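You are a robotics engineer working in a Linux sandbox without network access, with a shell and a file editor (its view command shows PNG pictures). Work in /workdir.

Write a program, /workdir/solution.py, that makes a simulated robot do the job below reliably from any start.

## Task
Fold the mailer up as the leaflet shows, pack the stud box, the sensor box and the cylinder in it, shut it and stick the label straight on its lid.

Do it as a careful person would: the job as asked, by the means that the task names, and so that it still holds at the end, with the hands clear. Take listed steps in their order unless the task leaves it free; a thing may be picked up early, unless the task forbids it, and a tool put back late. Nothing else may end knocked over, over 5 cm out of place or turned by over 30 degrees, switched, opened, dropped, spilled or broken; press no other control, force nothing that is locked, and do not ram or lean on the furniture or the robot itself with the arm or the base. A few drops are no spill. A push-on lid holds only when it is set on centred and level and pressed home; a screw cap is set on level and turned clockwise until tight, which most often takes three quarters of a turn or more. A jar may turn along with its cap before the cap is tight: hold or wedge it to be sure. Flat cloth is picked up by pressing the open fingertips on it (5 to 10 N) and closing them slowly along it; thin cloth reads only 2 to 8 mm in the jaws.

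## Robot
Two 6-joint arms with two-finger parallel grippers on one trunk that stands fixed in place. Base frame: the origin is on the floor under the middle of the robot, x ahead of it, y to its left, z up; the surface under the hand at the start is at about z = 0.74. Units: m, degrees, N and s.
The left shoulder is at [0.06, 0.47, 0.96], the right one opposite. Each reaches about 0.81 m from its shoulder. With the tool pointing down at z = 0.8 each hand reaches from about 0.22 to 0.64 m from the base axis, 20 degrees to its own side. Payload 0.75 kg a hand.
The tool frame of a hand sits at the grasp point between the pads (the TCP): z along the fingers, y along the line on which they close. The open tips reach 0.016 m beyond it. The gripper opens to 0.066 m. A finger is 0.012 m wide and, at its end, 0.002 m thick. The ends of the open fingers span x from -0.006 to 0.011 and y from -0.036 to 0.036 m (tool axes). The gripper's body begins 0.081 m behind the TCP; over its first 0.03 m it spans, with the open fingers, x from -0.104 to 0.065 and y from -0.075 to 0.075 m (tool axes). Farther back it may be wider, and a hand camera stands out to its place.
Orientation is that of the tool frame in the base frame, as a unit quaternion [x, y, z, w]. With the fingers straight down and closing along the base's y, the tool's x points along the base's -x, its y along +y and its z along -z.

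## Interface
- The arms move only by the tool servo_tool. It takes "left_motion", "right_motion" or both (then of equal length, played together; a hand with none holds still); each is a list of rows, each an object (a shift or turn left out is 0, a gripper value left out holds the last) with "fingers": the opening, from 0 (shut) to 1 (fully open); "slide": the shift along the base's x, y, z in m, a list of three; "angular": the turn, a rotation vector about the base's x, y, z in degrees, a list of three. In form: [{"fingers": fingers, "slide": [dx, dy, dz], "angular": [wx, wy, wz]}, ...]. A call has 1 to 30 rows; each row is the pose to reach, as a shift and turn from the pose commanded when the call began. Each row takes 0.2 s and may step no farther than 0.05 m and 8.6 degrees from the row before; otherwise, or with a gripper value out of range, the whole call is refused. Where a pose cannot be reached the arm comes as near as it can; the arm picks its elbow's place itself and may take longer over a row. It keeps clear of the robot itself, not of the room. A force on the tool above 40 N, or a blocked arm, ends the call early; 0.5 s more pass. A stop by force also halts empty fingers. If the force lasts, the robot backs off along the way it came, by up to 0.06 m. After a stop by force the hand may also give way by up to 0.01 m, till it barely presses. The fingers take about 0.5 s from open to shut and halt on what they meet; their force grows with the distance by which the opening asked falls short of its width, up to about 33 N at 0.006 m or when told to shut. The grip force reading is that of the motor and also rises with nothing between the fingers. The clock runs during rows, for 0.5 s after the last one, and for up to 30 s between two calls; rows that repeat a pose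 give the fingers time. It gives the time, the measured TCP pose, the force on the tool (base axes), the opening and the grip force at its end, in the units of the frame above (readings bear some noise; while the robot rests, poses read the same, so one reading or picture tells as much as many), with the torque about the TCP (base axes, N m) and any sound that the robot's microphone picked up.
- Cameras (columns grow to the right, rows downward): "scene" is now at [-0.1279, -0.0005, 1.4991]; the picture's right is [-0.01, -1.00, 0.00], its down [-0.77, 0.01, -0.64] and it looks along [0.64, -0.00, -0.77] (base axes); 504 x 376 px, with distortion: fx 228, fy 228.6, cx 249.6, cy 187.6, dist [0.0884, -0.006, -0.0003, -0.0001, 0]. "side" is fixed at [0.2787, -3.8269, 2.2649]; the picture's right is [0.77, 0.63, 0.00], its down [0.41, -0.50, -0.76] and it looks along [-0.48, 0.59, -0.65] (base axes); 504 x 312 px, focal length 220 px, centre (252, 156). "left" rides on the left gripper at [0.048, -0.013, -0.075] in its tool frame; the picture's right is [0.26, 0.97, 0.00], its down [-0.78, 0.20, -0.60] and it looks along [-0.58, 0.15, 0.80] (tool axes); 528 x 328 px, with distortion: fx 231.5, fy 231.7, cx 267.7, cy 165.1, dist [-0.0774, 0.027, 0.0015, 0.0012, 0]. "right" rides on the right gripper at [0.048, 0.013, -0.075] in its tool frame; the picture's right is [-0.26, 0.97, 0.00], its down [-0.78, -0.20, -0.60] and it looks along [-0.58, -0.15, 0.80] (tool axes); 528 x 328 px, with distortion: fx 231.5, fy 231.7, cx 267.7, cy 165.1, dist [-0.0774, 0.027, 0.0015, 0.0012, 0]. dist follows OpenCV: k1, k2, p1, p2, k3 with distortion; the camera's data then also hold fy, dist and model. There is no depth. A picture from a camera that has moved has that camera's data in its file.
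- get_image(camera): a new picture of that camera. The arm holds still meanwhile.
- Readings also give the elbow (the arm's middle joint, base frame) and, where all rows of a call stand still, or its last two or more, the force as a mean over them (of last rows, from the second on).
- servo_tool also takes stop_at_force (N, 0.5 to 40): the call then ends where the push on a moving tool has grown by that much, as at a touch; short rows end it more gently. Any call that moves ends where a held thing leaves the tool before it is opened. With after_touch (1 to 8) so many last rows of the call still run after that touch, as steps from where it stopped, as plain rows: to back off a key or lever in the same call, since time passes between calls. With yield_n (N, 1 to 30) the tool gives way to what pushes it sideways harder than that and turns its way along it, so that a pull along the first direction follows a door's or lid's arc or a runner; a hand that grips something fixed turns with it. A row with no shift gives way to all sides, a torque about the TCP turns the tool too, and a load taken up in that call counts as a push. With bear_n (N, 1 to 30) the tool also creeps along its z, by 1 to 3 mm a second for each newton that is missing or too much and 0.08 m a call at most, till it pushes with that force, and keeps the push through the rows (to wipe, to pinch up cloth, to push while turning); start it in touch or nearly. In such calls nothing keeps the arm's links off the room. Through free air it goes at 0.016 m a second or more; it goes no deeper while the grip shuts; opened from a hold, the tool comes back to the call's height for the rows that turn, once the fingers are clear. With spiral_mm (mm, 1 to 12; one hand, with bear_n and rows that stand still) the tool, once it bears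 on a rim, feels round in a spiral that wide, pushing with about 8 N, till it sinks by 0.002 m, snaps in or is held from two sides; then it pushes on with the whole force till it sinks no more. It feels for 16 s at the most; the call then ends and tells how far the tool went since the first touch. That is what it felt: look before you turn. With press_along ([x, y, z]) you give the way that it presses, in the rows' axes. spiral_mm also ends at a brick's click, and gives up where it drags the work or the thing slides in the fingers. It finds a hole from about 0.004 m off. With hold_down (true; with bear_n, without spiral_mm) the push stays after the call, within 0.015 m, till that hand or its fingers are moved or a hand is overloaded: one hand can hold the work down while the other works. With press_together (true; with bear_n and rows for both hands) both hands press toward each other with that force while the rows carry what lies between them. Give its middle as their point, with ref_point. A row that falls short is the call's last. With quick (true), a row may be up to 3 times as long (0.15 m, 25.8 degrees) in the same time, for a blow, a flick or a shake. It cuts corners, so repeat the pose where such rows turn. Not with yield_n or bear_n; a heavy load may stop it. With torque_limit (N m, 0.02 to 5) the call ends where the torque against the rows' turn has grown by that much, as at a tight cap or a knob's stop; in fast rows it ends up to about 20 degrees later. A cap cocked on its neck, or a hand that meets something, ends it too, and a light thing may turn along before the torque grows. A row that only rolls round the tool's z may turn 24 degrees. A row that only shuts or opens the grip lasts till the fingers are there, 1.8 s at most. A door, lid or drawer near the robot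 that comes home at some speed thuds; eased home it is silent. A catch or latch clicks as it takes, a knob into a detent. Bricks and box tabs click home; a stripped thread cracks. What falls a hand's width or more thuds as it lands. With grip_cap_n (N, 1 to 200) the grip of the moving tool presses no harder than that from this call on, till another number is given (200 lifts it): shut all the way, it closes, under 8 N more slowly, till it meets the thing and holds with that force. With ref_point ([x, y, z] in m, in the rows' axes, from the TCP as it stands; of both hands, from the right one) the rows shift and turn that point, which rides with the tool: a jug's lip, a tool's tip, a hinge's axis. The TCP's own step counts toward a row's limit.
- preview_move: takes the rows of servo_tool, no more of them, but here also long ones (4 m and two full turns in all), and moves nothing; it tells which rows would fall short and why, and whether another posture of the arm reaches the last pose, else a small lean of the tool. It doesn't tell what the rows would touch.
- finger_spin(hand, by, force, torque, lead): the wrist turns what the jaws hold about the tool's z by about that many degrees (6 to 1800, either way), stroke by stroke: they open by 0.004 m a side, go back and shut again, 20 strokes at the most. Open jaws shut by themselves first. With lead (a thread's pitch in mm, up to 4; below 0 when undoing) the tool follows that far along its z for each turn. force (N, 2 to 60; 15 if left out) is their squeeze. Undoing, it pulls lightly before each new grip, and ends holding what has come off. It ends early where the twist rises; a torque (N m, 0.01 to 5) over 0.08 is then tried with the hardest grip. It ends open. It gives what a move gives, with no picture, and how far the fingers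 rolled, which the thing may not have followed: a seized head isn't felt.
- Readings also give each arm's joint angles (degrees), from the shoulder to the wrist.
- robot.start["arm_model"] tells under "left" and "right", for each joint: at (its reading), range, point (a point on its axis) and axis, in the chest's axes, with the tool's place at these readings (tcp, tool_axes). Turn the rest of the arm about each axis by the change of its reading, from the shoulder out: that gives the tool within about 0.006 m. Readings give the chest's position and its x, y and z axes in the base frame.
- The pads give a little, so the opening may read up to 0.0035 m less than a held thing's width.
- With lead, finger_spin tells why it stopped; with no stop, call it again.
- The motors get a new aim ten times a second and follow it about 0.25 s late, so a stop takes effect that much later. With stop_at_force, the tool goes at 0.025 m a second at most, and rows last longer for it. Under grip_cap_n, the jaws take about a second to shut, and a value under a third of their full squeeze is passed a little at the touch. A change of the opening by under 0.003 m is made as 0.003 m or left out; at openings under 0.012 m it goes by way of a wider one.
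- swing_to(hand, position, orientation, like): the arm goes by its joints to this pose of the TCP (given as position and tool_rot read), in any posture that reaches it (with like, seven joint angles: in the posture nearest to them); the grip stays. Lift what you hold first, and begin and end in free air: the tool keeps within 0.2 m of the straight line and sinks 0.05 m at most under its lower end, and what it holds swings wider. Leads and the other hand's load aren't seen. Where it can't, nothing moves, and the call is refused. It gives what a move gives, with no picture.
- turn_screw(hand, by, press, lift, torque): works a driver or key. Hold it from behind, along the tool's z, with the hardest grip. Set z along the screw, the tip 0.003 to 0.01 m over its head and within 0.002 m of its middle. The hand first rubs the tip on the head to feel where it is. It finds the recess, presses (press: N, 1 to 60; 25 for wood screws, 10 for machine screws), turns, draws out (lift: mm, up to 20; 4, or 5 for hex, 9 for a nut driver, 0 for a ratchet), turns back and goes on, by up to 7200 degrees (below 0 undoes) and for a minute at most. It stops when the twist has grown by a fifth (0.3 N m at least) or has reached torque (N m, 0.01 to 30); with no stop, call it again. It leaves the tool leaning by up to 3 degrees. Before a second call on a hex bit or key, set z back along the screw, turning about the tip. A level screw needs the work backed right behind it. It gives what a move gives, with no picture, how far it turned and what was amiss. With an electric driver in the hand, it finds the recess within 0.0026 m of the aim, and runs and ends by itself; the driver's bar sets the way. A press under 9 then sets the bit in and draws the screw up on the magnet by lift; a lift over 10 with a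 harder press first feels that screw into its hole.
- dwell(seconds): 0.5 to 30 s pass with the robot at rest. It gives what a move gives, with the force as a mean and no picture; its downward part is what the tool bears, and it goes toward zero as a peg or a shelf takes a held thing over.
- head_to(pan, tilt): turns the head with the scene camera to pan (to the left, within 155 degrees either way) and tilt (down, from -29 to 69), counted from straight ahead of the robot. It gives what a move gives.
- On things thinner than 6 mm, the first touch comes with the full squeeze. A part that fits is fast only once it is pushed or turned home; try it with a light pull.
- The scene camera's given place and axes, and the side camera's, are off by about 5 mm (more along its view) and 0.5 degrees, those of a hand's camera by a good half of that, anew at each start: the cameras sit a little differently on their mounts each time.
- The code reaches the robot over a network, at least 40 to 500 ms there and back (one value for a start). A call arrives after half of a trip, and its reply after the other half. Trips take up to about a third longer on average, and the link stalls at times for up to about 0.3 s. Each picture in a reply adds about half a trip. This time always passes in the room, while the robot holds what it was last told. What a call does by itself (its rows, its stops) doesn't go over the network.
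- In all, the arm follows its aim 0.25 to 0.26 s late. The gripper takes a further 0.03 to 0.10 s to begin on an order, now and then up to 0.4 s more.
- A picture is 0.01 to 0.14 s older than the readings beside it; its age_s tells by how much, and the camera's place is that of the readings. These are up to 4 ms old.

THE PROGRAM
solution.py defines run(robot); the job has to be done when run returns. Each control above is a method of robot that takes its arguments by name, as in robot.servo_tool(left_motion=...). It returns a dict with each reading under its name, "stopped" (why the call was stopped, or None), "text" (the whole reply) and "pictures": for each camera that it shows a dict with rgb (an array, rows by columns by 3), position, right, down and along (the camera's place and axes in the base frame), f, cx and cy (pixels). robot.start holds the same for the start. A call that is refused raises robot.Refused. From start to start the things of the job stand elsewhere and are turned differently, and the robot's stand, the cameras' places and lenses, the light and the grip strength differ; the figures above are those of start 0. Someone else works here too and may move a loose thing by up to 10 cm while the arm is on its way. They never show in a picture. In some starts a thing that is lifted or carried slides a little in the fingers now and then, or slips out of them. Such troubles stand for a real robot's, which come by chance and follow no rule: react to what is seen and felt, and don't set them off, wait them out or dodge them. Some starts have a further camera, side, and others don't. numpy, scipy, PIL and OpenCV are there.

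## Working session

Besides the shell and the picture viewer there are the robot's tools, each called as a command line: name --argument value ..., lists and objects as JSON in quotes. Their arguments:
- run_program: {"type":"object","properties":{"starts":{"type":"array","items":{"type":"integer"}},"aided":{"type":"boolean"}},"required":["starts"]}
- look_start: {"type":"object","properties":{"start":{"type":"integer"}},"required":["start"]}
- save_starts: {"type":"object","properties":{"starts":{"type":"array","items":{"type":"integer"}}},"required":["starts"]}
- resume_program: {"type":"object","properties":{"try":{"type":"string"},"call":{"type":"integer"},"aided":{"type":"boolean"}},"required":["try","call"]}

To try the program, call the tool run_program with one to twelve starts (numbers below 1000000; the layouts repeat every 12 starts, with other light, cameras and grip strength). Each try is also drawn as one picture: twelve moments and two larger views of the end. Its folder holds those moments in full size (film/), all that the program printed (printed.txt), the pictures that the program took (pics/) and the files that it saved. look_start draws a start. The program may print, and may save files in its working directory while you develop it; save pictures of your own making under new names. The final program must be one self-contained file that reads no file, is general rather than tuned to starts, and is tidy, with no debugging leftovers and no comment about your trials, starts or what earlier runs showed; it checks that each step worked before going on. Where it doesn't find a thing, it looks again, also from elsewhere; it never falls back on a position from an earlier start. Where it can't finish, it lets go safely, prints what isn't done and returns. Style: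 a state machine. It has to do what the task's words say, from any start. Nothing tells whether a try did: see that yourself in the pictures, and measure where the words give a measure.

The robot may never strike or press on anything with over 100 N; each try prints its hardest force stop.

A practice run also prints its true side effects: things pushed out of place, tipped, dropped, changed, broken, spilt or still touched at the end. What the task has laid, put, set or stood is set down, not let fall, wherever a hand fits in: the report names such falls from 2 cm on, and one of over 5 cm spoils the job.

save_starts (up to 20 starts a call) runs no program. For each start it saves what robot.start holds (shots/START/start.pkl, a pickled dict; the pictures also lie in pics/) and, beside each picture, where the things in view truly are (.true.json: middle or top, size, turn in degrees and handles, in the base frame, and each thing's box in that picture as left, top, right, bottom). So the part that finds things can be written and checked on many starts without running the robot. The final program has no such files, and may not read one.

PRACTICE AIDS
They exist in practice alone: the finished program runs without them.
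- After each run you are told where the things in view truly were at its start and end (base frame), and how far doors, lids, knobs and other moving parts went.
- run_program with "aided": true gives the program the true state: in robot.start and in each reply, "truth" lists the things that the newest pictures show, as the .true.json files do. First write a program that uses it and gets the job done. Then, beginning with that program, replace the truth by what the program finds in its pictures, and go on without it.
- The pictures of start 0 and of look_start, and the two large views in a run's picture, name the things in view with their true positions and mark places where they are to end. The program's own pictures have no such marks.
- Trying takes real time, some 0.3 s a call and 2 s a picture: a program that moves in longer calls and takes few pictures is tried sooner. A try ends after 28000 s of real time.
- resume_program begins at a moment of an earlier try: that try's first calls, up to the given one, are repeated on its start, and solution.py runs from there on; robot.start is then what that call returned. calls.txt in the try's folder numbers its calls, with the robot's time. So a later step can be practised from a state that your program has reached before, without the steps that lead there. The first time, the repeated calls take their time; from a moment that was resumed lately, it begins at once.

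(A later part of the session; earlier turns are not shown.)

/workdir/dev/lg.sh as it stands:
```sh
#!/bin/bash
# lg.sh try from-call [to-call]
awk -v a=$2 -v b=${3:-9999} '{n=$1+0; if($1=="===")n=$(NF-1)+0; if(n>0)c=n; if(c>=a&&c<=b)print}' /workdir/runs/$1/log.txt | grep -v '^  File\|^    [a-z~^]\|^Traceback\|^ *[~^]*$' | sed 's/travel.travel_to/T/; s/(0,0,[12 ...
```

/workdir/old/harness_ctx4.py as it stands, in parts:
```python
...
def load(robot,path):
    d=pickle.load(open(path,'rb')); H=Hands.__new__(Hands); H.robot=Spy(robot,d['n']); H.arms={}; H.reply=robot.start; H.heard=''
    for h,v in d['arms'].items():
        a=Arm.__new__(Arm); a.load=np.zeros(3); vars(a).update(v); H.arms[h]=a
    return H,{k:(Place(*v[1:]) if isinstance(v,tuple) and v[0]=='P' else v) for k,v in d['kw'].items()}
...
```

```bash
cd /workdir; W=170 dev/lg.sh 084_start0 330 412
```

```text
331 SEE  m(0,-0,2,a0,t0)  | r(3,-223,151)e(3,2,1)f(-3,-4,-0)w30
332 T m  | r(-1,-215,54)e(-1,0,-0)f(-1,1,3)w42
333 lift_inner_wall.lift_edge m  | r(-0,-215,13)e(-0,1,-0)f(2,1,1)w42
334 lift_inner_wall.lift_edge m  | r(-0,-216,5)e(-0,-0,1)f(-2,-1,18)w42
335 lift_inner_wall.lift_edge m(1,1,2,a0,t0)  | r(-0,-209,5)e(0,-0,1)f(-4,-14,5)w43
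336 lift_inner_wall.lift_edge m(2,3,1,a0,t0)  | r(1,-207,8)e(1,-0,-2)f(1,-10,-2)w44
337 lift_inner_wall.lift_edge m(2,3,1,a0,t0) Ri=62 Ro=8 Rt=13 | r(-3,-152,58)e(-3,-3,-8)f(-5,-7,2)w42
338 crease_side.lift_inner_wall m(2,3,1,a0,t0) Ri=29 Ro=-0 Rt=1 | r(1,-204,65)e(1,-1,-4)f(4,5,-2)w42
339 T m(2,3,1,a0,t0)  | r(1,-225,146)e(1,-0,-4)f(3,5,-1)w42
342 SEE Rt,Ri m(2,3,1,a0,t0)  | r(1,-225,146)e(1,-0,-4)f(3,5,-1)w42
343 crease_side.press m  | l(-1,95,34)e(1,3,-1)f(4,-0,11)w8
344 T m  | r(-11,-218,71)e(-1,1,-0)f(1,1,1)w56
348 crease_side.pinch_inner_wall m  | r(1,-195,24)e(1,2,2)f(-3,-3,2)w56
349 pinch_inner_wall.sweep m(-1,-2,1,a0,t0) Ri=52 Ro=5 Rt=8 | r(1,-183,34)e(1,-0,1)f(-0,-3,-2)w2
350 crease_side.crease_side_wall m(0,-2,4,a0,t2) Rbe=90 Rfe=90 Ri=3 Ro=90 Rt=-4 | r(1,-100,104)e(1,-2,-1)f(-5,-10,-0)w2
351 crease_side_wall.grip m(0,-2,4,a0,t2)  | r(0,-100,105)e(0,-1,-0)f(-5,-9,-1)w3
352 crease_side.crease_side_wall m(-1,-1,1,a0,t0) Ri=10 | r(1,-102,59)e(1,-4,-4)f(-2,-2,4)w3
353 crease_side_wall.grip m(-1,-1,1,a0,t0)  | r(1,-102,59)e(1,-4,-4)f(0,-2,7)w2
354 crease_side.crease_side_wall m(0,-2,1,a1,t0) Rbe=87 Rfe=87 Ri=3 Ro=56 Rt=24 | r(2,-138,55)e(2,0,5)f(2,4,2)w2
355 crease_side_wall.grip m(0,-2,1,a1,t0) Ri=13 Ro=50 | r(2,-139,55)e(2,0,5)f(3,4,-1)w44
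356 crease_side_wall.back_off m(0,-2,1,a1,t0)  | r(-17,-154,130)e(0,-1,-1)f(4,5,-1)w44
357 T m(-1,-2,1,a1,t0)  | r(1,-227,149)e(1,-2,-1)f(4,5,-1)w44
360 SEE Ro,Rt,Ri m(-1,-2,1,a1,t0)  | r(1,-227,149)e(1,-2,-1)f(4,5,-1)w44
=== right lock call 360 t=678
361 T m  | r(1,-197,132)e(0,1,-0)f(4,3,-2)w20
362 lock_side.roll_side_wall m  | r(1,-194,73)e(-0,-1,1)f(1,0,2)w20
   [363] stopped in row 21 (right hand): the held thing left the tool; the commanded pose is now the measured one
364 roll_side_wall.sweep m(1,1,2,a0,t0) Rfe=90 Ri=46 Ro=90 Rt=98 | l(-0,96,34)e(-1,2,-1)f(-0,0,0)w8 r(7,-85,35)e(7,-1,5)f(0,-2,5)w32
365 squeeze_side_wall.sweep m(1,2,1,a0,t0) Ri=50 | r(3,-82,23)e(3,1,6)f(-2,-6,7)w36
366 squeeze_side_wall.sweep m(2,4,1,a0,t0) Ri=110 Rt=70 | r(4,-94,23)e(4,1,6)f(4,7,4)w9
367 wipe_side_wall.grip m(1,3,2,a0,t0) Ri=91 Rt=74 | r(3,-94,23)e(3,1,6)f(3,5,-0)w31
368 lock_side.wipe_side_wall m(0,1,2,a0,t0)  | r(1,-97,23)e(1,-2,-5)f(-0,-1,-3)w31
372 wipe_side_wall.grip m Ri=94 Rt=76 | r(0,-95,27)e(1,1,0)f(4,11,0)w16
373 lock_side.wipe_side_wall m Ri=100 Rt=73 | r(1,-95,9)e(1,0,1)f(-1,0,10)w17
374 wipe_side_wall.relax m(-0,-1,2,a0,t0)  | r(0,-95,9)e(-1,-0,-1)f(5,11,-2)w16
375 wipe_side_wall.grip m(-0,-1,2,a0,t0) Ri=95 | r(0,-95,9)e(-1,-1,-0)f(3,8,-4)w30
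376 lock_side.wipe_side_wall m(-0,-1,2,a0,t0) Ri=89 | r(-3,-95,26)e(-3,0,-2)f(0,1,-4)w30
380 wipe_side_wall.grip m(-1,-1,2,a-1,t0) Ri=93 Rt=77 | r(-2,-96,25)e(-2,1,-1)f(-0,0,3)w17
381 lock_side.wipe_side_wall m(0,0,2,a-1,t0) Ri=96 Rt=75 | r(0,-94,12)e(0,1,4)f(3,4,11)w18
382 wipe_side_wall.relax m(0,0,2,a-1,t0)  | r(-0,-94,12)e(-0,0,-1)f(2,6,-2)w18
383 wipe_side_wall.grip m(0,0,2,a-1,t0) Ri=92 | r(-0,-94,12)e(-0,0,-0)f(4,7,-2)w31
384 lock_side.wipe_side_wall m(0,0,2,a-1,t0) Ri=87 | r(-2,-94,26)e(-2,1,-2)f(0,1,-4)w31
388 wipe_side_wall.grip m(-1,-1,2,a-1,t0) Ri=95 | r(-2,-96,24)e(-3,1,-1)f(-2,-2,-0)w16
389 lock_side.wipe_side_wall m(1,1,2,a-1,t0) Ri=101 Rt=72 | r(0,-94,11)e(0,1,3)f(-1,-3,10)w16
390 wipe_side_wall.relax m(-1,0,2,a-1,t0)  | r(-2,-95,11)e(-2,-1,-1)f(5,10,-3)w16
391 wipe_side_wall.grip m(-1,0,2,a-1,t0)  | r(-2,-95,11)e(-2,-1,-0)f(4,6,-2)w30
392 lock_side.wipe_side_wall m(-1,0,2,a-1,t0)  | r(-3,-97,26)e(-3,-2,-2)f(-0,-0,-2)w30
396 wipe_side_wall.grip m(0,0,2,a-1,t0) Ri=96 Rt=75 | r(-0,-95,28)e(-0,-2,-0)f(2,4,0)w16
397 lock_side.wipe_side_wall m(0,0,1,a-1,t0) Ri=100 Rt=73 | r(2,-94,10)e(2,1,2)f(-2,-1,14)w17
398 wipe_side_wall.relax m(0,0,1,a-1,t0)  | r(2,-94,9)e(0,-0,-0)f(3,7,-2)w16
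399 seat_side_wall.grip m(0,0,2,a-1,t0) Ri=95 | r(3,-95,10)e(1,-1,-0)f(2,6,-2)w30
400 lock_side.seat_side_wall m(0,0,2,a-1,t0) Rfe=86 Ri=58 Ro=52 Rt=55 | r(-1,-96,82)e(-1,-1,-3)f(0,1,-4)w30
401 lock_side.seat_side_wall m(0,0,1,a-1,t0)  | r(1,-95,79)e(1,-2,-1)f(-5,-10,0)w20
405 lock_side.seat_side_wall m(0,0,1,a-1,t0) Ri=66 | r(-1,-95,69)e(-1,-2,3)f(-6,-10,6)w20
406 seat_side_wall.press m(0,0,1,a-1,t0) Ri=70 Rt=50 | r(-1,-94,68)e(-1,-1,2)f(4,4,22)w20
407 let_go.relax m(0,0,1,a-1,t0) Ri=68 Rt=52 | r(-2,-94,69)e(-1,-0,1)f(1,1,-2)w20
408 seat_side_wall.let_go m(0,0,1,a-1,t0) Ri=58 | r(-4,-95,102)e(-3,-0,-7)f(6,9,-1)w20
409 T m(0,0,1,a-1,t0)  | r(-2,-227,147)e(-2,-2,-3)f(5,5,-0)w20
412 SEE Ro,Rt,Ri,Rfe,Rbe m(0,0,1,a-1,t0)  | r(-2,-227,147)e(-2,-2,-3)f(5,5,-0)w20
<run_path>.Trouble: the right wall did not lock
```

```bash
cd /workdir; W=170 dev/lg.sh 084_start5 200 303
```

```text
200 lift_inner_wall.lift_edge m  | l(-1,216,2)e(-0,1,-2)f(-1,1,5)w42
201 lift_inner_wall.lift_edge m  | l(-0,207,3)e(-0,-2,-1)f(-1,9,4)w44
202 lift_inner_wall.lift_edge m  | l(-0,206,7)e(-0,0,-3)f(-1,9,-4)w44
203 lift_inner_wall.lift_edge m Li=24 | l(-3,149,61)e(-3,1,-5)f(-4,3,1)w42
204 crease_side.lift_inner_wall m  | l(1,204,68)e(1,1,-1)f(4,-3,-3)w42
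205 T m  | l(1,225,149)e(1,0,-1)f(-1,-1,-3)w42
208 SEE Lt,Li m  | l(1,225,149)e(1,0,-1)f(-1,-1,-3)w42
209 crease_side.press m  | r(-12,-32,8)e(1,2,4)f(-1,1,16)w54
210 T m  | l(-10,224,66)e(1,2,-1)f(-1,1,1)w60
213 crease_side.pinch_inner_wall m  | l(1,198,20)e(1,-0,2)f(-3,2,2)w60
214 pinch_inner_wall.sweep m(-1,2,1,a0,t0) Li=50 Lo=4 Lt=9 | l(1,183,34)e(1,0,1)f(1,1,-2)w3
215 crease_side.crease_side_wall m(-2,2,2,a1,t0) Lbe=88 Lfe=88 Li=7 Lo=86 Lt=-3 | l(2,103,102)e(2,5,-3)f(-1,6,-4)w2
216 crease_side_wall.grip m(-2,2,2,a1,t0)  | l(2,102,103)e(2,4,-3)f(-2,5,-4)w3
217 crease_side.crease_side_wall m(-2,2,1,a1,t0) Li=11 Lo=89 | l(-1,101,60)e(-1,3,-3)f(-1,-0,3)w4
218 crease_side_wall.grip m(-2,2,1,a1,t0) Li=8 Lt=0 | l(-1,101,60)e(-1,3,-3)f(-1,3,6)w2
219 crease_side.crease_side_wall m(0,2,1,a0,t0) Lbe=79 Lfe=85 Li=3 Lo=50 Lt=28 | l(1,140,52)e(1,1,2)f(2,-1,1)w2
220 crease_side_wall.grip m(0,2,1,a0,t0) Li=14 Lo=45 | l(1,139,52)e(1,-0,2)f(3,-3,-0)w44
221 crease_side_wall.back_off m(0,2,1,a0,t0)  | l(-17,155,131)e(0,1,-1)f(0,-1,-2)w44
222 T m(0,2,1,a0,t0)  | l(1,225,151)e(1,-0,1)f(-0,-1,-2)w44
225 SEE Lo,Lt,Li m(0,2,1,a0,t0)  | l(1,225,151)e(1,-0,1)f(-0,-1,-2)w44
=== left lock call 225 t=389
226 let_go.relax m  | r(-9,-32,10)e(3,1,3)f(-2,-3,-1)w54
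227 left_lock.let_go m  | r(-10,-35,85)e(1,-1,-2)f(1,0,-2)w54
228 T m  | r(1,-226,147)e(1,-1,-3)f(5,3,-1)w54
231 SEE fr,Rfe m  | r(1,-226,147)e(1,-1,-3)f(5,3,-1)w54
232 T m  | r(-44,-96,90)e(1,2,1)f(-2,-4,1)w36
236 left_lock.upright_end_wall m  | r(-32,-98,41)e(1,-0,1)f(-3,-4,2)w36
237 upright_end_wall.sweep m(0,2,1,a0,t0) Rfe=90 | r(-32,-96,42)e(1,-1,1)f(-3,-5,1)w2
238 upright_end_wall.grip m(0,2,1,a0,t0)  | r(-32,-96,42)e(1,-1,1)f(-2,-5,2)w2
239 left_lock.upright_end_wall m(-1,3,2,a0,t0) fr=91 | r(-23,-95,34)e(0,0,1)f(-4,-4,11)w2
242 SEE fr,Rfe m(-1,3,2,a0,t0)  | r(-23,-95,34)e(0,0,1)f(-4,-4,11)w2
243 left_lock.relax m(-2,0,2,a1,t0)  | r(-23,-99,34)e(-1,-1,0)f(5,6,-2)w2
244 left_lock.grip m(-2,0,1,a1,t0) fr=89 Rfe=85 | r(-22,-100,34)e(0,-2,-0)f(4,5,-1)w30
245 left_lock.back_off m(-2,0,1,a1,t0)  | r(-21,-99,83)e(0,-1,-1)f(0,1,-2)w30
246 T m(-2,0,1,a1,t0)  | r(1,-226,149)e(1,-1,-1)f(5,4,-1)w30
249 SEE ba,Rbe m(-2,0,1,a1,t0)  | r(1,-226,149)e(1,-1,-1)f(5,4,-1)w30
250 T m  | r(34,-101,94)e(0,-1,2)f(-6,-7,1)w36
254 left_lock.upright_end_wall m  | r(38,-99,45)e(0,0,3)f(1,2,3)w36
255 upright_end_wall.sweep m(0,4,2,a-1,t0) Rbe=90 | r(37,-94,46)e(-0,1,3)f(-6,-7,1)w2
256 upright_end_wall.grip m(0,4,2,a0,t0)  | r(37,-94,46)e(-0,1,3)f(-5,-7,1)w2
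257 left_lock.upright_end_wall m(1,4,2,a-1,t0) ba=91 | r(24,-95,35)e(1,0,3)f(6,5,4)w2
260 SEE ba,Rbe m(1,4,2,a-1,t0)  | r(24,-95,35)e(1,0,3)f(6,5,4)w2
261 T m(-1,0,2,a0,t0)  | l(2,197,132)e(1,-0,0)f(5,-2,-2)w20
262 lock_side.roll_side_wall m(-1,0,2,a0,t0) Lo=42 | l(1,193,73)e(0,-0,1)f(1,-0,2)w20
263 roll_side_wall.sweep m(-1,0,1,a0,t0) Lbe=90 Li=47 Lo=89 Lt=97 | l(2,83,33)e(2,-1,3)f(-2,3,4)w32
264 squeeze_side_wall.sweep m(-1,0,1,a0,t0) Li=51 | l(2,81,21)e(2,-2,4)f(-3,3,5)w36
265 squeeze_side_wall.sweep m(-0,-2,1,a0,t0) Li=110 Lt=70 | l(3,92,24)e(3,-3,7)f(5,-5,2)w8
266 wipe_side_wall.grip m(-1,-1,1,a-1,t0) Li=92 Lt=73 | l(3,93,24)e(3,-3,7)f(2,-3,-2)w31
267 lock_side.wipe_side_wall m(-2,1,2,a-1,t0)  | l(0,95,28)e(0,0,-0)f(2,-2,-4)w31
268 wipe_side_wall.grip m(-3,4,2,a-1,t1) Li=98 Rbe=87 | l(-1,96,29)e(-1,0,1)f(0,-2,1)w15
269 lock_side.wipe_side_wall m(-2,3,1,a-2,t0) Li=104 | l(1,94,11)e(1,-1,3)f(2,-2,10)w15
270 wipe_side_wall.relax m(-2,3,1,a-2,t0)  | l(0,94,11)e(-0,0,-0)f(4,-4,-2)w14
271 wipe_side_wall.grip m(-2,3,2,a-1,t0) Li=96 Lt=70 | l(-0,94,11)e(-1,-0,0)f(3,-4,-2)w30
272 lock_side.wipe_side_wall m(2,6,2,a-4,t1) Li=87 Rbe=85 | l(-0,94,29)e(-0,-1,1)f(-0,-1,-4)w30
276 wipe_side_wall.grip m(3,4,2,a-4,t0) Li=94 Lt=76 | l(-1,95,29)e(0,0,1)f(-2,2,1)w16
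277 lock_side.wipe_side_wall m(5,3,1,a-4,t0) Li=96 | l(2,93,12)e(2,-2,4)f(1,-2,14)w18
278 wipe_side_wall.relax m(5,3,2,a-4,t0)  | l(2,93,11)e(0,0,-0)f(2,-1,-1)w17
279 wipe_side_wall.grip m(5,3,2,a-4,t0) Li=91 | l(3,94,12)e(1,1,0)f(3,-4,-3)w31
280 lock_side.wipe_side_wall m(6,6,2,a-6,t1) Li=87 Lt=71 | l(-0,95,27)e(-0,0,-1)f(-1,-2,-4)w31
282 wipe_side_wall.grip m(7,6,2,a-6,t0) Li=94 Lt=76 | l(1,98,29)e(1,3,0)f(2,0,-0)w16
283 lock_side.wipe_side_wall m(8,5,1,a-6,t0) Li=98 Lt=74 | l(2,97,10)e(2,2,2)f(-1,1,14)w18
284 wipe_side_wall.relax m(8,5,2,a-6,t0) Rbe=83 | l(3,97,10)e(1,0,0)f(2,-3,-1)w17
285 wipe_side_wall.grip m(8,6,2,a-7,t0) Li=94 | l(3,97,11)e(0,0,1)f(2,-3,-2)w30
286 lock_side.wipe_side_wall m(9,7,2,a-8,t0) Li=85 Lt=70 | l(-0,95,27)e(-0,-0,-1)f(1,-1,-3)w30
287 wipe_side_wall.grip m(11,5,3,a-7,t1) Li=92 Lt=76 | l(0,96,28)e(1,2,1)f(1,-0,0)w18
288 lock_side.wipe_side_wall m(12,4,1,a-7,t0)  | l(4,95,13)e(4,0,5)f(-2,1,12)w20
289 wipe_side_wall.relax m(12,5,2,a-8,t0)  | l(6,97,12)e(1,1,-0)f(-0,-0,-1)w20
290 seat_side_wall.grip m(13,8,2,a-9,t0) Li=88 Rbe=80 | l(7,97,14)e(3,2,1)f(1,-1,-3)w30
291 lock_side.seat_side_wall m(8,6,2,a-7,t0) Lbe=88 Li=58 Lo=52 Lt=53 Rbe=82 | l(1,95,86)e(1,0,1)f(-0,1,-3)w29
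292 lock_side.seat_side_wall m(8,6,2,a-7,t0)  | l(1,93,81)e(1,-0,1)f(-3,4,-0)w20
296 lock_side.seat_side_wall m(8,6,1,a-7,t0) Li=62 Lt=57 | l(1,92,68)e(1,-1,2)f(0,-1,2)w20
297 seat_side_wall.press m(8,6,1,a-7,t0) Li=73 Lt=47 | l(0,92,67)e(0,-1,1)f(3,-4,17)w20
298 let_go.relax m(8,6,1,a-7,t0) Li=71 Lt=49 | l(1,92,68)e(0,0,1)f(2,-2,-0)w20
299 seat_side_wall.let_go m(7,6,1,a-7,t0) Li=58 | l(1,92,106)e(0,0,-0)f(-0,0,-3)w20
300 T m(7,6,1,a-7,t0)  | l(1,225,150)e(1,0,0)f(5,-2,-1)w20
303 SEE Lo,Lt,Li,Lfe,Lbe m(7,6,1,a-7,t0)  | l(1,225,150)e(1,0,0)f(5,-2,-1)w20
<run_path>.Trouble: the left wall did not lock
```

```bash
cd /workdir; for r in 084_start0 084_start1 084_start3 084_start5 084_start7 $(ls runs | grep '^07[78]\|^08[0-3]'); do [ -f runs/$r/log.txt ] && { echo "## $r"; grep -h 'squeeze_side_wall\|wipe_side_wall\|click\|roll_side_wall.sweep' runs/$r/log.txt | grep -v 'relax\|File\|^    [a-z]' | sed 's/m([^)]*) *//; s/lock_side.//; s/_side_wall//' | cut -c1-110 | awk '{ if ($0 ~ /roll/) n=0; if (n<9) print; n++ }'; }; done 2>/dev/null | head -190
```

```text
## 084_start0
292 roll.sweep Lbe=90 Lfe=90 Li=49 Lo=90 Lt=95 | l(4,84,35)e(4,0,5)f(-3,4,5)w32
293 squeeze.sweep Li=51 Lt=99 | l(3,82,21)e(3,-1,4)f(-3,5,4)w35
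294 squeeze.sweep Li=110 Lt=70 | l(4,93,24)e(4,-2,7)f(2,-2,1)w8
295 wipe.grip | l(4,93,24)e(4,-2,7)f(2,-3,-1)w30
296 wipe | l(1,96,27)e(1,1,-1)f(1,-1,-3)w30
298 wipe.grip | l(-1,95,28)e(-0,0,1)f(2,-2,-0)w9
   [299] heard: click, click
299 wipe Li=97 Lt=83 | l(-1,95,9)e(-1,-0,1)f(-0,0,11)w9
364 roll.sweep Rfe=90 Ri=46 Ro=90 Rt=98 | l(-0,96,34)e(-1,2,-1)f(-0,0,0)w8 r(7,-85,35)e(7,-1,5)f(0,-2,5)w32
365 squeeze.sweep Ri=50 | r(3,-82,23)e(3,1,6)f(-2,-6,7)w36
366 squeeze.sweep Ri=110 Rt=70 | r(4,-94,23)e(4,1,6)f(4,7,4)w9
367 wipe.grip Ri=91 Rt=74 | r(3,-94,23)e(3,1,6)f(3,5,-0)w31
368 wipe | r(1,-97,23)e(1,-2,-5)f(-0,-1,-3)w31
372 wipe.grip Ri=94 Rt=76 | r(0,-95,27)e(1,1,0)f(4,11,0)w16
373 wipe Ri=100 Rt=73 | r(1,-95,9)e(1,0,1)f(-1,0,10)w17
375 wipe.grip Ri=95 | r(0,-95,9)e(-1,-1,-0)f(3,8,-4)w30
376 wipe Ri=89 | r(-3,-95,26)e(-3,0,-2)f(0,1,-4)w30
## 084_start1
296 roll.sweep Lbe=90 Lfe=90 Li=46 Lo=90 Lt=99 | l(3,85,32)e(3,1,2)f(-3,5,4)w32
297 squeeze.sweep Li=50 | l(3,83,20)e(3,-0,3)f(-3,5,5)w36
298 squeeze.sweep Li=110 Lt=70 | l(3,93,22)e(4,-2,5)f(4,-4,0)w8
299 wipe.grip | l(2,94,21)e(2,-1,4)f(3,-3,-2)w30
300 wipe | l(1,96,27)e(1,1,-1)f(2,-1,-2)w30
302 wipe.grip | l(-1,94,30)e(0,-1,1)f(0,1,-1)w9
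   [303] heard: click, click
303 wipe Li=100 Lt=80 | l(5,93,21)e(5,-2,13)f(-7,5,26)w9
364 roll.sweep Rbe=90 Ri=44 Ro=90 Rt=99 | r(3,-84,35)e(3,0,5)f(-3,-7,3)w33
365 squeeze.sweep Ri=50 | r(2,-81,21)e(2,2,4)f(-1,-2,3)w36
366 squeeze.sweep Ri=109 Rt=71 | r(3,-93,24)e(3,2,7)f(5,8,1)w8
367 wipe.grip Ri=101 Rt=78 | r(2,-94,23)e(2,1,6)f(2,5,-1)w30
368 wipe | r(1,-98,26)e(1,-3,-2)f(-1,1,-3)w30
372 wipe.grip | r(-3,-96,25)e(-2,1,-0)f(-3,-3,2)w9
   [373] heard: click, click
373 wipe Ri=97 Rt=84 | r(2,-94,9)e(2,1,1)f(-1,-4,10)w9
## 084_start3
297 roll.sweep Lbe=90 Li=46 Lo=90 Lt=98 | l(1,82,33)e(1,-2,3)f(-2,3,1)w34
298 squeeze.sweep Li=52 | l(3,81,22)e(3,-2,5)f(-1,3,5)w34
299 squeeze.sweep Li=110 Lt=70 | l(3,92,24)e(3,-3,7)f(4,-4,2)w8
300 wipe.grip | l(2,94,22)e(2,-1,5)f(2,-1,-1)w30
301 wipe | l(-3,97,26)e(-3,2,-2)f(-0,-1,-3)w30
305 wipe.grip | l(1,94,31)e(1,-1,1)f(-3,3,0)w9
   [306] heard: click, click
306 wipe Li=100 Lt=80 | l(4,93,16)e(4,-2,8)f(0,1,20)w9
367 roll.sweep Rbe=90 Ri=69 Ro=90 Rt=79 | r(5,-85,35)e(5,-1,5)f(-3,-9,4)w31
368 squeeze.sweep Rt=81 | r(3,-83,22)e(3,-0,5)f(-3,-7,5)w35
369 squeeze.sweep Ri=111 Rt=69 | r(4,-94,22)e(4,1,5)f(5,10,-0)w8
370 wipe.grip Ri=100 | r(4,-94,22)e(4,1,5)f(1,4,-2)w30
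371 wipe Ri=103 Rt=67 | r(1,-97,25)e(1,-2,-3)f(0,0,-3)w30
375 wipe.grip Ri=111 Rt=69 | r(0,-95,29)e(1,-1,-0)f(-3,-2,1)w9
376 wipe Ri=106 Rt=74 | r(5,-94,20)e(5,1,12)f(-6,-7,19)w9
378 wipe.grip | r(9,-96,22)e(4,-2,2)f(2,3,-2)w30
379 wipe | r(4,-98,27)e(4,-3,-1)f(4,6,-2)w30
## 084_start5
263 roll.sweep Lbe=90 Li=47 Lo=89 Lt=97 | l(2,83,33)e(2,-1,3)f(-2,3,4)w32
264 squeeze.sweep Li=51 | l(2,81,21)e(2,-2,4)f(-3,3,5)w36
265 squeeze.sweep Li=110 Lt=70 | l(3,92,24)e(3,-3,7)f(5,-5,2)w8
266 wipe.grip Li=92 Lt=73 | l(3,93,24)e(3,-3,7)f(2,-3,-2)w31
267 wipe | l(0,95,28)e(0,0,-0)f(2,-2,-4)w31
268 wipe.grip Li=98 Rbe=87 | l(-1,96,29)e(-1,0,1)f(0,-2,1)w15
269 wipe Li=104 | l(1,94,11)e(1,-1,3)f(2,-2,10)w15
271 wipe.grip Li=96 Lt=70 | l(-0,94,11)e(-1,-0,0)f(3,-4,-2)w30
272 wipe Li=87 Rbe=85 | l(-0,94,29)e(-0,-1,1)f(-0,-1,-4)w30
## 084_start7
290 roll.sweep Lbe=90 Lfe=90 Li=50 Lo=90 Lt=97 Rbe=87 | l(1,83,32)e(1,-0,2)f(-4,3,4)w32
291 squeeze.sweep Li=54 | l(2,82,20)e(2,-1,3)f(-3,5,4)w35
292 squeeze.sweep Li=108 Lt=72 | l(2,92,22)e(2,-3,5)f(3,-4,0)w8
293 wipe.grip Lt=70 | l(2,92,22)e(2,-3,5)f(2,-3,-1)w30
294 wipe | l(-1,95,26)e(-1,0,-2)f(2,-1,-3)w30
296 wipe.grip | l(-1,95,29)e(-1,-0,1)f(0,-1,-0)w9
   [297] heard: click, click
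297 wipe Li=98 Lt=83 | l(3,95,11)e(3,-0,3)f(-2,3,10)w10
363 roll.sweep Rbe=90 Rfe=90 Ri=46 Ro=90 Rt=98 | r(6,-87,35)e(6,-3,5)f(-3,-10,4)w31
364 squeeze.sweep Ri=49 | r(6,-85,24)e(6,-2,7)f(-3,-10,7)w35
365 squeeze.sweep Ri=110 Rt=70 | r(7,-96,25)e(7,-1,8)f(5,6,4)w8
366 wipe.grip | r(4,-96,23)e(4,-1,6)f(3,4,-1)w30
367 wipe | r(2,-100,23)e(2,-5,-5)f(0,0,-3)w30
371 wipe.grip Ri=106 Rt=74 | r(-1,-96,29)e(0,-0,1)f(-0,1,2)w9
   [372] heard: click, click
372 wipe Ri=97 Rt=83 | r(3,-97,9)e(3,-2,1)f(2,0,10)w10
## 077_start4
289 roll.sweep Lbe=90 Lfe=90 Li=47 Lo=90 Lt=98 | l(2,82,34)e(2,-2,4)f(-3,3,4)w32
290 squeeze.sweep Li=53 | l(2,81,21)e(2,-2,4)f(-3,4,4)w36
291 squeeze.sweep Li=110 Lt=70 | l(4,92,23)e(4,-3,6)f(3,-6,2)w8
292 wipe.grip | l(4,93,23)e(4,-2,6)f(1,-1,0)w30
293 wipe | l(1,95,27)e(1,-0,-1)f(3,-3,-2)w30
295 wipe.grip | l(-2,95,28)e(-2,-0,0)f(1,-2,-0)w9
   [296] heard: click, click
296 wipe Li=99 Lt=81 | l(-1,94,11)e(-1,-1,3)f(2,-1,10)w9
361 roll.sweep Rbe=90 Ri=68 Ro=90 Rt=76 | r(4,-86,35)e(4,-2,5)f(-4,-9,4)w32
362 squeeze.sweep Rt=80 | r(3,-84,21)e(3,-1,4)f(-3,-8,4)w35
363 squeeze.sweep Ri=111 Rt=70 | r(5,-95,20)e(5,-0,3)f(5,10,-1)w8
364 wipe.grip Ri=100 | r(3,-96,20)e(3,-1,3)f(4,7,-2)w31
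365 wipe Ri=103 Rt=67 | r(1,-99,25)e(1,-4,-3)f(-0,1,-3)w31
369 wipe.grip Ri=111 Rt=69 | r(1,-95,29)e(1,-0,-0)f(-3,-2,4)w9
370 wipe Ri=102 Rt=78 | r(2,-96,8)e(2,-1,-0)f(0,1,10)w9
372 wipe.grip | r(2,-97,7)e(-0,-1,-0)f(2,3,-1)w30
373 wipe | r(-2,-95,27)e(-2,0,-1)f(-1,-2,-3)w30
## 078_start4
## 082_start4
## 083_start4
```

```bash
cd /workdir; W=190 dev/lg.sh 084_start1 392 460 | head -70; echo; W=170 dev/lg.sh 084_start6 78 120
```

```text
392 right_lock.back_off m(-1,1,1,a1,t0)  | l(-19,98,111)e(-0,1,0)f(-0,1,-4)w30
393 T m(-1,1,1,a1,t0)  | l(1,226,151)e(1,1,1)f(4,-2,-1)w30
394 T m(-1,1,1,a1,t0)  | r(0,-225,148)e(0,0,-2)f(3,4,-1)w20
397 SEE li m(-1,1,1,a1,t0)  | r(0,-225,148)e(0,0,-2)f(3,4,-1)w20
=== pack call 397 t=672
398 T m  | l(92,316,75)e(-1,1,0)f(-4,0,1)w66
   item stud box (0.4421, 0.3982, -29.0) True
400 pack.take_item m  | l(93,317,31)e(-0,1,1)f(1,-1,2)w66
404 pack.take_item m  | l(91,316,6)e(-2,1,-0)f(1,-1,2)w66
405 take_item.grip m  | l(91,316,5)e(-3,0,-2)f(-2,1,3)w50
406 step.pack m  | l(90,316,35)e(-4,0,-3)f(0,-0,-4)w50
407 step.pack m  | l(0,-4,27)e(-4,-0,-3)f(2,-2,0)w50
412 step.pack m  | l(3,-3,8)e(-1,1,-1)f(-0,0,-0)w50
413 release_item.grip m(1,-0,1,a0,t0)  | l(4,-3,8)e(-0,1,-1)f(0,0,1)w57
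414 release_item.back_off m(1,-0,1,a0,t0)  | l(4,-5,96)e(-0,-1,2)f(-1,1,-3)w57
   packed stud box [ 3.9 -5.1 12. ] 0.0 0 True
=== pack call 415 t=698
416 T m(1,-0,1,a0,t0)  | l(237,235,77)e(3,1,2)f(3,-1,2)w66
   item sensor box (0.5841, 0.3192, 4.0) True
418 pack.take_item m(1,-0,1,a0,t0)  | l(236,235,33)e(1,1,3)f(2,-1,2)w55
421 pack.take_item m(1,-0,1,a0,t0)  | l(235,235,7)e(1,1,0)f(2,-1,1)w55
422 take_item.grip m(1,-0,1,a0,t0)  | l(234,236,4)e(-0,2,-3)f(-2,-0,4)w39
423 step.pack m(1,-0,1,a0,t0)  | l(234,236,36)e(0,2,-2)f(-2,0,-3)w39
   [424] the left wrist leant on something, up to 26 N
424 step.pack m(-100,-98,1,a18,t0) ba=91 fl=18 li=-38 | l(28,53,61)e(24,1,31)f(5,9,9)w39
   [425] the left wrist leant on something, up to 30 N
   [425] stops so far: 1, the hardest at 40 N
   [425] stopped in row 2 (left hand): the force on the tool passed its limit at 40 N (the readings are from after the stop); the commanded pose is now the measured one
   [426] stops so far: 1, the hardest at 40 N
426 recover.relax m(-102,-99,2,a17,t0) fl=49 li=-49 | l(32,62,42)e(0,-0,0)f(1,1,4)w39
   [427] stops so far: 1, the hardest at 40 N
427 recover.grip m(-101,-99,1,a17,t0)  | l(32,61,42)e(1,-1,1)f(-1,2,2)w64
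   [428] stops so far: 1, the hardest at 40 N
428 recover.back_off m(-95,-96,1,a14,t0) fl=25 li=-33 | l(29,47,107)e(-2,-1,-2)f(-0,1,-3)w64
   [429] stops so far: 1, the hardest at 40 N
429 recover.relax m(-95,-96,1,a14,t0)  | r(-3,-227,152)e(-0,0,-1)f(3,3,2)w20
   [430] stops so far: 1, the hardest at 40 N
430 recover.grip m(-95,-96,1,a14,t0)  | r(-3,-227,152)e(-0,0,-0)f(3,2,-0)w45
   [431] stops so far: 1, the hardest at 40 N
431 recover.back_off m(-95,-96,1,a14,t0)  | r(-4,-246,215)e(-1,-0,-6)f(0,0,-4)w45
   [432] stops so far: 1, the hardest at 40 N
432 recover.travel_to m(-95,-96,1,a14,t0) li=-37 | l(-81,349,239)e(-3,-1,-1)f(4,-2,2)w64
   [433] stops so far: 1, the hardest at 40 N
433 recover.travel_to m(-95,-96,1,a14,t0)  | r(-95,-509,235)e(-1,0,-5)f(4,2,0)w66
436 SEE  m(-95,-96,1,a14,t0)  | r(-95,-509,235)e(-1,0,-5)f(4,2,0)w66
=== pack call 436 t=734
   [437] stops so far: 1, the hardest at 40 N
437 T m  | l(170,119,73)e(-2,0,-2)f(-3,5,1)w64
   item sensor box (0.3851, 0.1412, 7.0) True
   [439] stops so far: 1, the hardest at 40 N
439 pack.take_item m  | l(170,119,27)e(-3,-0,-3)f(1,-2,2)w55
   [440] stops so far: 1, the hardest at 40 N
   [441] stops so far: 1, the hardest at 40 N
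   [442] stops so far: 1, the hardest at 40 N
   [443] stops so far: 1, the hardest at 40 N
443 pack.take_item m  | l(172,118,5)e(-0,-0,-2)f(-3,5,2)w55
   [444] stops so far: 1, the hardest at 40 N
444 take_item.grip m  | l(173,115,4)e(1,-3,-2)f(1,-0,4)w39
   [445] stops so far: 1, the hardest at 40 N
445 step.pack m  | l(172,117,36)e(-1,-2,-2)f(-0,0,-3)w39
   [446] stops so far: 1, the hardest at 40 N
446 step.pack !l:deck -13 m(-12,-109,1,a24,t0) Lw=-2 li=4 | l(17,38,63)e(1,-14,33)f(-0,9,30)w39
   [447] stops so far: 1, the hardest at 40 N
   [448] stops so far: 1, the hardest at 40 N
   [449] stops so far: 1, the hardest at 40 N
   [451] stops so far: 1, the hardest at 40 N
451 step.pack m(-12,-110,1,a25,t0) Lw=4 li=11 | l(16,52,16)e(-0,-0,3)f(1,-1,1)w40
   [452] stops so far: 1, the hardest at 40 N
452 release_item.grip m(-12,-110,1,a25,t0)  | l(15,53,13)e(-1,1,-0)f(-0,5,1)w47
   [453] stops so far: 1, the hardest at 40 N

78 SEE  m(-1,-0,2,a0,t0)  | r(1,-225,149)e(1,-0,-1)f(4,4,-1)w0
=== back wall call 78 t=114
79 T m  | r(-16,52,53)e(-1,2,3)f(0,-3,1)w0
80 back_wall.pin m  | r(-18,49,9)e(-3,-1,-3)f(-3,-5,2)w0
83 back_wall.pin m  | r(-15,54,12)e(-0,4,8)f(-1,-3,2)w0
84 pin.press m  | r(-16,53,7)e(-1,3,3)f(-4,0,17)w0
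87 SEE  m  | r(-16,53,7)e(-1,3,3)f(-4,0,17)w0
88 T m  | l(208,94,55)e(1,-0,2)f(-7,3,-0)w38
89 lift_lid.lift_edge m  | l(208,94,14)e(0,-0,2)f(1,-1,1)w38
93 lift_lid.lift_edge m  | l(209,95,8)e(1,1,5)f(-7,6,20)w36
94 lift_lid.lift_edge m  | l(203,92,8)e(2,1,6)f(13,2,4)w40
95 lift_lid.lift_edge m  | l(202,92,12)e(2,1,1)f(15,1,-4)w40
96 lift_lid.lift_edge m Lw=11 li=74 | l(129,94,96)e(1,2,2)f(8,2,7)w39
97 back_wall.lift_lid m Lw=0 li=30 | l(155,99,124)e(1,1,-1)f(-0,-0,-3)w38
98 T m  | l(1,225,149)e(1,-0,-1)f(4,-2,-2)w38
101 SEE li m  | l(1,225,149)e(1,-0,-1)f(4,-2,-2)w38
102 T m  | l(185,167,120)e(1,2,-1)f(-5,0,0)w66
103 back_wall.pinch_lid m ba=7 li=61 | l(125,90,102)e(3,4,-0)f(-3,4,0)w66
104 pinch_lid.grip m(0,-1,1,a0,t0) Lw=3 li=78 | l(125,89,102)e(4,3,-0)f(2,1,1)w4
105 back_wall.raise_back_wall m(1,0,1,a1,t0) ba=70 Lw=14 li=12 | l(87,91,153)e(11,5,13)f(14,-2,10)w10
106 back_wall.raise_back_wall m(1,0,1,a1,t0) ba=46 Lw=19 li=72 | l(54,92,127)e(10,6,6)f(8,2,4)w13
107 let_go.relax m(-78,-11,1,a3,t0) ba=29 Lw=-0 li=48 | r(-18,57,13)e(-3,5,6)f(-0,4,-2)w0
108 back_wall.let_go m(-94,-11,2,a3,t0) li=38 | r(-32,-105,76)e(-2,2,3)f(1,4,-2)w0
109 back_wall.crease_back_wall m(-94,-11,2,a3,t0)  | l(46,88,126)e(2,2,5)f(3,-1,1)w2
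110 back_wall.crease_back_wall m(-111,-6,10,a2,t8) ba=27 li=48 | l(39,91,111)e(2,5,1)f(2,-0,4)w2
112 back_wall.crease_back_wall m(-104,-10,3,a2,t1) li=34 | l(53,88,116)e(1,2,-1)f(-5,1,-0)w2
113 back_wall.crease_back_wall m(-57,-9,26,a2,t2) li=22 | l(121,87,122)e(2,1,-1)f(-8,3,0)w2
114 crease_back_wall.grip m(-55,-9,1,a2,t0) ba=23 Lw=4 li=26 | l(122,88,123)e(2,2,0)f(-8,3,1)w45
115 back_wall.crease_back_wall m(-55,-9,1,a2,t0)  | l(125,172,124)e(1,2,-3)f(8,-2,-2)w45
116 T m(-55,-9,1,a2,t0)  | l(2,227,150)e(2,2,-0)f(4,-1,-1)w45
117 T m(-55,-9,1,a2,t0)  | r(-1,-223,153)e(-1,2,3)f(3,3,-2)w0
120 SEE ba,li,Lbe,Rbe m(-55,-9,1,a2,t0)  | r(-1,-223,153)e(-1,2,3)f(3,3,-2)w0
<run_path>.Trouble: the back wall does not stand
```

```bash
cd /workdir
cat dev/lib.py; cat > dev/ds.py <<'E'
import pickle,glob,sys
import numpy as np
for run in sys.argv[1:]:
    print(run,' '.join('%s:%s%s'%(f[-8:-4].lstrip('0'),d['tag'][:4],'' if d['tag']!='mailer' else '('+','.join(''.join(w[0] for w in p.split()) for p in d['extra'])+')') for f in sorted(glob.glob('runs/%s/see_*.pkl'%run)) for d in [pickle.load(open(f,'rb'))]))
E
python3 dev/ds.py 084_start3; ls runs | tail -32 | tr '\n' ' '; python3 - <<'E'
import pickle
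d=pickle.load(open(sorted(__import__('glob').glob('/workdir/runs/084_start3/see_*.pkl'))[20],'rb'))
for k,v in d['truth'].items(): print(k,v)
print(d['views'][0][1].keys())
E
```

```text
import glob,pickle,json,sys
for f in sorted(glob.glob('/workdir/src/*.py')): exec(compile(open(f).read(),f,'exec'))
np.set_printoptions(precision=1, suppress=True, linewidth=200)
def start(n): return pickle.load(open('/workdir/shots/%d/start.pkl'%n,'rb'))
def truth(n,cam='scene'):
    d=json.load(open('/workdir/shots/%d/pics/000_%s.true.json'%(n,cam)))
    return {t['name']:t for t in [v for v in d.values() if isinstance(v,list)][0]}
084_start3 3:benc 5:sigh 7:sigh 9:sigh 11:sigh 13:sigh 16:sigh 18:sigh 20:sigh 22:sigh 24:sigh 27:item 42:item 44:item 57:item 62:mail() 78:mail() 86:mail() 100:mail(l) 119:mail(b,l,lbe,rbe) 135:mail() 143:mail() 154:mail(f) 174:mail(f,lfe,rfe) 182:mail(f) 191:mail(rbe,b) 200:mail(rfe,f) 213:mail(f) 222:mail(lbe,b) 231:mail(lfe,f) 245:mail(lt,li) 260:mail(lo,lt,li) 266:mail(f,rfe) 276:mail(f,rfe) 283:mail(b,rbe) 294:mail(b,rbe) 318:mail(lo,lt,li,lfe,lbe) 325:mail(b,f) 334:mail() 348:mail(rt,ri) 364:mail(ro,rt,ri) 407:mail(ro,rt,ri,rfe,rbe) 416:mail(l) 418:item 427:held 431:pack 433:item 443:held 447:pack 449:item 461:held 465:pack 470:mail(l) 483:mail(f,l) 495:mail(lw,rw,l) 506:mail(lw,rw,l) 524:mail(l,f) 527:labe 531:labe 538:held 580:mail(l)
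070_start0 070_start11 070_start4 070_start8 071_start0 071_start11 071_start4 071_start8 072_start8 073_start2 073_start4 073_start8 073_start9 074_start2 074_start4 074_start8 074_start9 075_start4 076_start4 077_start4 078_start4 079_start4 080_start4 081_start4 082_start4 083_start4 084_start0 084_start1 084_start3 084_start5 084_start6 084_start7 mailer {'name': 'mailer', 'centre': [0.403, 0.06, 0.742], 'size': [0.196, 0.113, 0.003], 'yaw': -91.0, 'tilt': 0, 'foot_top_z': [0.74, 0.743], 'n': 135}
stud box {'name': 'stud box', 'centre': [0.332, 0.475, 0.749], 'size': [0.085, 0.05, 0.018], 'yaw': 17.0, 'tilt': 0, 'foot_top_z': [0.74, 0.758], 'n': 135}
mailer inside {'name': 'mailer inside', 'top': [0.407, 0.06, 0.743], 'size': [0.152, 0.086], 'yaw': -91.0, 'n': 135}
sensor box {'name': 'sensor box', 'centre': [0.384, 0.379, 0.748], 'size': [0.095, 0.04, 0.016], 'yaw': 6.0, 'tilt': 0, 'foot_top_z': [0.74, 0.756], 'n': 135}
cylinder {'name': 'cylinder', 'centre': [0.583, 0.321, 0.748], 'size': [0.08, 0.032, 0.016], 'yaw': -169.0, 'tilt': 0, 'foot_top_z': [0.74, 0.756], 'n': 135}
label {'name': 'label', 'centre': [0.482, -0.27, 0.815], 'size': [0.1, 0.076, 0.0], 'yaw': -108.0, 'tilt': 0, 'foot_top_z': [0.815, 0.816], 'n': 135}
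mailer front wall {'name': 'mailer front wall', 'centre': [0.228, 0.056, 0.742], 'moves': 'turns', 'axis': [-0.02, 1.0, 0.0], 'pivot': [0.26, 0.057, 0.741], 'now': 0.1, 'shut_open': [90.0, 0.0], 'n': 120}
mailer right outer wall {'name': 'mailer right outer wall', 'centre': [0.401, -0.07, 0.742], 'moves': 'turns', 'axis': [-1.0, 0.02, 0.0], 'pivot': [0.402, -0.038, 0.742], 'now': 0.0, 'shut_open': [90.0, 0.0], 'n': 135}
mailer back wall {'name': 'mailer back wall', 'centre': [0.469, 0.059, 0.772], 'moves': 'turns', 'axis': [-0.02, -1.0, 0.0], 'pivot': [0.46, 0.059, 0.741], 'now': 72.4, 'shut_open': [90.0, 0.0], 'n': 131}
mailer right front ear {'name': 'mailer right front ear', 'centre': [0.315, -0.058, 0.742], 'handles': [[0.318, -0.078, 0.742]], 'moves': 'turns', 'axis': [-1.0, 0.02, 0.0], 'pivot': [0.313, -0.033, 0.742], 'now': 0.0, 'shut_open': [90.0, 0.0], 'n': 131}
mailer right back ear {'name': 'mailer right back ear', 'centre': [0.469, -0.061, 0.769], 'handles': [[0.47, -0.08, 0.765]], 'moves': 'turns', 'axis': [-0.3, 0.01, -0.95], 'pivot': [0.468, -0.036, 0.772], 'now': -5.7, 'shut_open': [90.0, 0.0], 'n': 135}
mailer right wall top {'name': 'mailer right wall top', 'centre': [0.401, -0.105, 0.742], 'moves': 'turns', 'axis': [-1.0, 0.02, 0.0], 'pivot': [0.401, -0.101, 0.742], 'now': 0.3, 'shut_open': [90.0, 0.0], 'n': 135}
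mailer left outer wall {'name': 'mailer left outer wall', 'centre': [0.406, 0.19, 0.741], 'moves': 'turns', 'axis': [1.0, -0.02, 0.0], 'pivot': [0.405, 0.158, 0.742], 'now': -0.0, 'shut_open': [90.0, 0.0], 'n': 135}
mailer right inner wall {'name': 'mailer right inner wall', 'centre': [0.4, -0.139, 0.742], 'handles': [[0.4, -0.162, 0.742]], 'moves': 'turns', 'axis': [-1.0, 0.02, 0.0], 'pivot': [0.4, -0.108, 0.742], 'now': -0.0, 'shut_open': [90.0, 0.0], 'n': 135}
mailer left back ear {'name': 'mailer left back ear', 'centre': [0.473, 0.179, 0.769], 'handles': [[0.474, 0.198, 0.765]], 'moves': 'turns', 'axis': [0.3, -0.01, 0.95], 'pivot': [0.471, 0.154, 0.772], 'now': -5.7, 'shut_open': [90.0, 0.0], 'n': 135}
mailer lid {'name': 'mailer lid', 'centre': [0.527, 0.058, 0.828], 'moves': 'turns', 'axis': [-0.02, -1.0, 0.0], 'pivot': [0.479, 0.059, 0.802], 'now': -43.6, 'shut_open': [90.0, 0.0], 'n': 131}
mailer left inner wall {'name': 'mailer left inner wall', 'centre': [0.407, 0.259, 0.742], 'handles': [[0.407, 0.283, 0.742]], 'moves': 'turns', 'axis': [1.0, -0.02, 0.0], 'pivot': [0.406, 0.228, 0.742], 'now': -0.0, 'shut_open': [90.0, 0.0], 'n': 135}
mailer left wall top {'name': 'mailer left wall top', 'centre': [0.406, 0.225, 0.742], 'moves': 'turns', 'axis': [1.0, -0.02, 0.0], 'pivot': [0.406, 0.221, 0.741], 'now': 0.5, 'shut_open': [90.0, 0.0], 'n': 135}
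label feeder {'name': 'label feeder', 'centre': [0.525, -0.283, 0.777], 'size': [0.12, 0.118, 0.075], 'yaw': -108.0, 'tilt': 0, 'foot_top_z': [0.74, 0.815], 'n': 59}
mailer left lid wing {'name': 'mailer left lid wing', 'centre': [0.529, 0.168, 0.828], 'handles': [[0.54, 0.191, 0.833]], 'moves': 'turns', 'axis': [0.88, -0.02, 0.48], 'pivot': [0.527, 0.145, 0.827], 'now': -0.6, 'shut_open': [90.0, 0.0], 'n': 135}
orange sensor plug {'name': 'orange sensor plug', 'centre': [0.531, -0.573, 0.765], 'size': [0.014, 0.027, 0.042], 'yaw': -90.0, 'tilt': 0, 'foot_top_z': [0.743, 0.786], 'n': 42}
mailer tuck flap {'name': 'mailer tuck flap', 'centre': [0.497, 0.058, 0.881], 'handles': [[0.513, 0.058, 0.892]], 'moves': 'turns', 'axis': [0.01, -1.0, 0.0], 'pivot': [0.474, 0.058, 0.865], 'now': -0.0, 'shut_open': [90.0, 0.0], 'n': 113}
mailer left front ear {'name': 'mailer left front ear', 'centre': [0.319, 0.182, 0.742], 'handles': [[0.323, 0.201, 0.742]], 'moves': 'turns', 'axis': [1.0, -0.02, 0.0], 'pivot': [0.316, 0.157, 0.742], 'now': 0.1, 'shut_open': [90.0, 0.0], 'n': 130}
mailer right lid wing {'name': 'mailer right lid wing', 'centre': [0.525, -0.052, 0.828], 'handles': [[0.535, -0.075, 0.834]], 'moves': 'turns', 'axis': [-0.88, 0.02, -0.48], 'pivot': [0.524, -0.029, 0.827], 'now': 0.0, 'shut_open': [90.0, 0.0], 'n': 135}
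dict_keys(['position', 'right', 'down', 'along', 'f', 'cx', 'cy', 'fy', 'dist', 'model', 'age_s', 'rgb'])
```

```bash
cd /workdir; mkdir -p pics; cat > dev/show.py <<'E'
import pickle,sys,cv2,numpy as np
# show.py out run n1 n2 ... : rows of views
rows=[]
for n in sys.argv[3:]:
    d=pickle.load(open('runs/%s/see_%04d.pkl'%(sys.argv[2],int(n)),'rb')); r=[]
    for c,p,_ in d['views']:
        im=p['rgb'] if c=='scene' else p['rgb'][::-1,::-1]
        t=np.zeros((328,528,3),np.uint8); im=im[-328:]; t[:im.shape[0],:im.shape[1]]=im; r.append(t)
    while len(r)<3: r.append(np.zeros_like(r[0]))
    rows.append(np.hstack(r))
cv2.imwrite(sys.argv[1],np.vstack(rows)[...,::-1])
E
python3 dev/show.py pics/a.png 084_start3 100 119 174 231; python3 dev/show.py pics/b.png 084_start3 260 318 416 506
```

```text
(no output)
```

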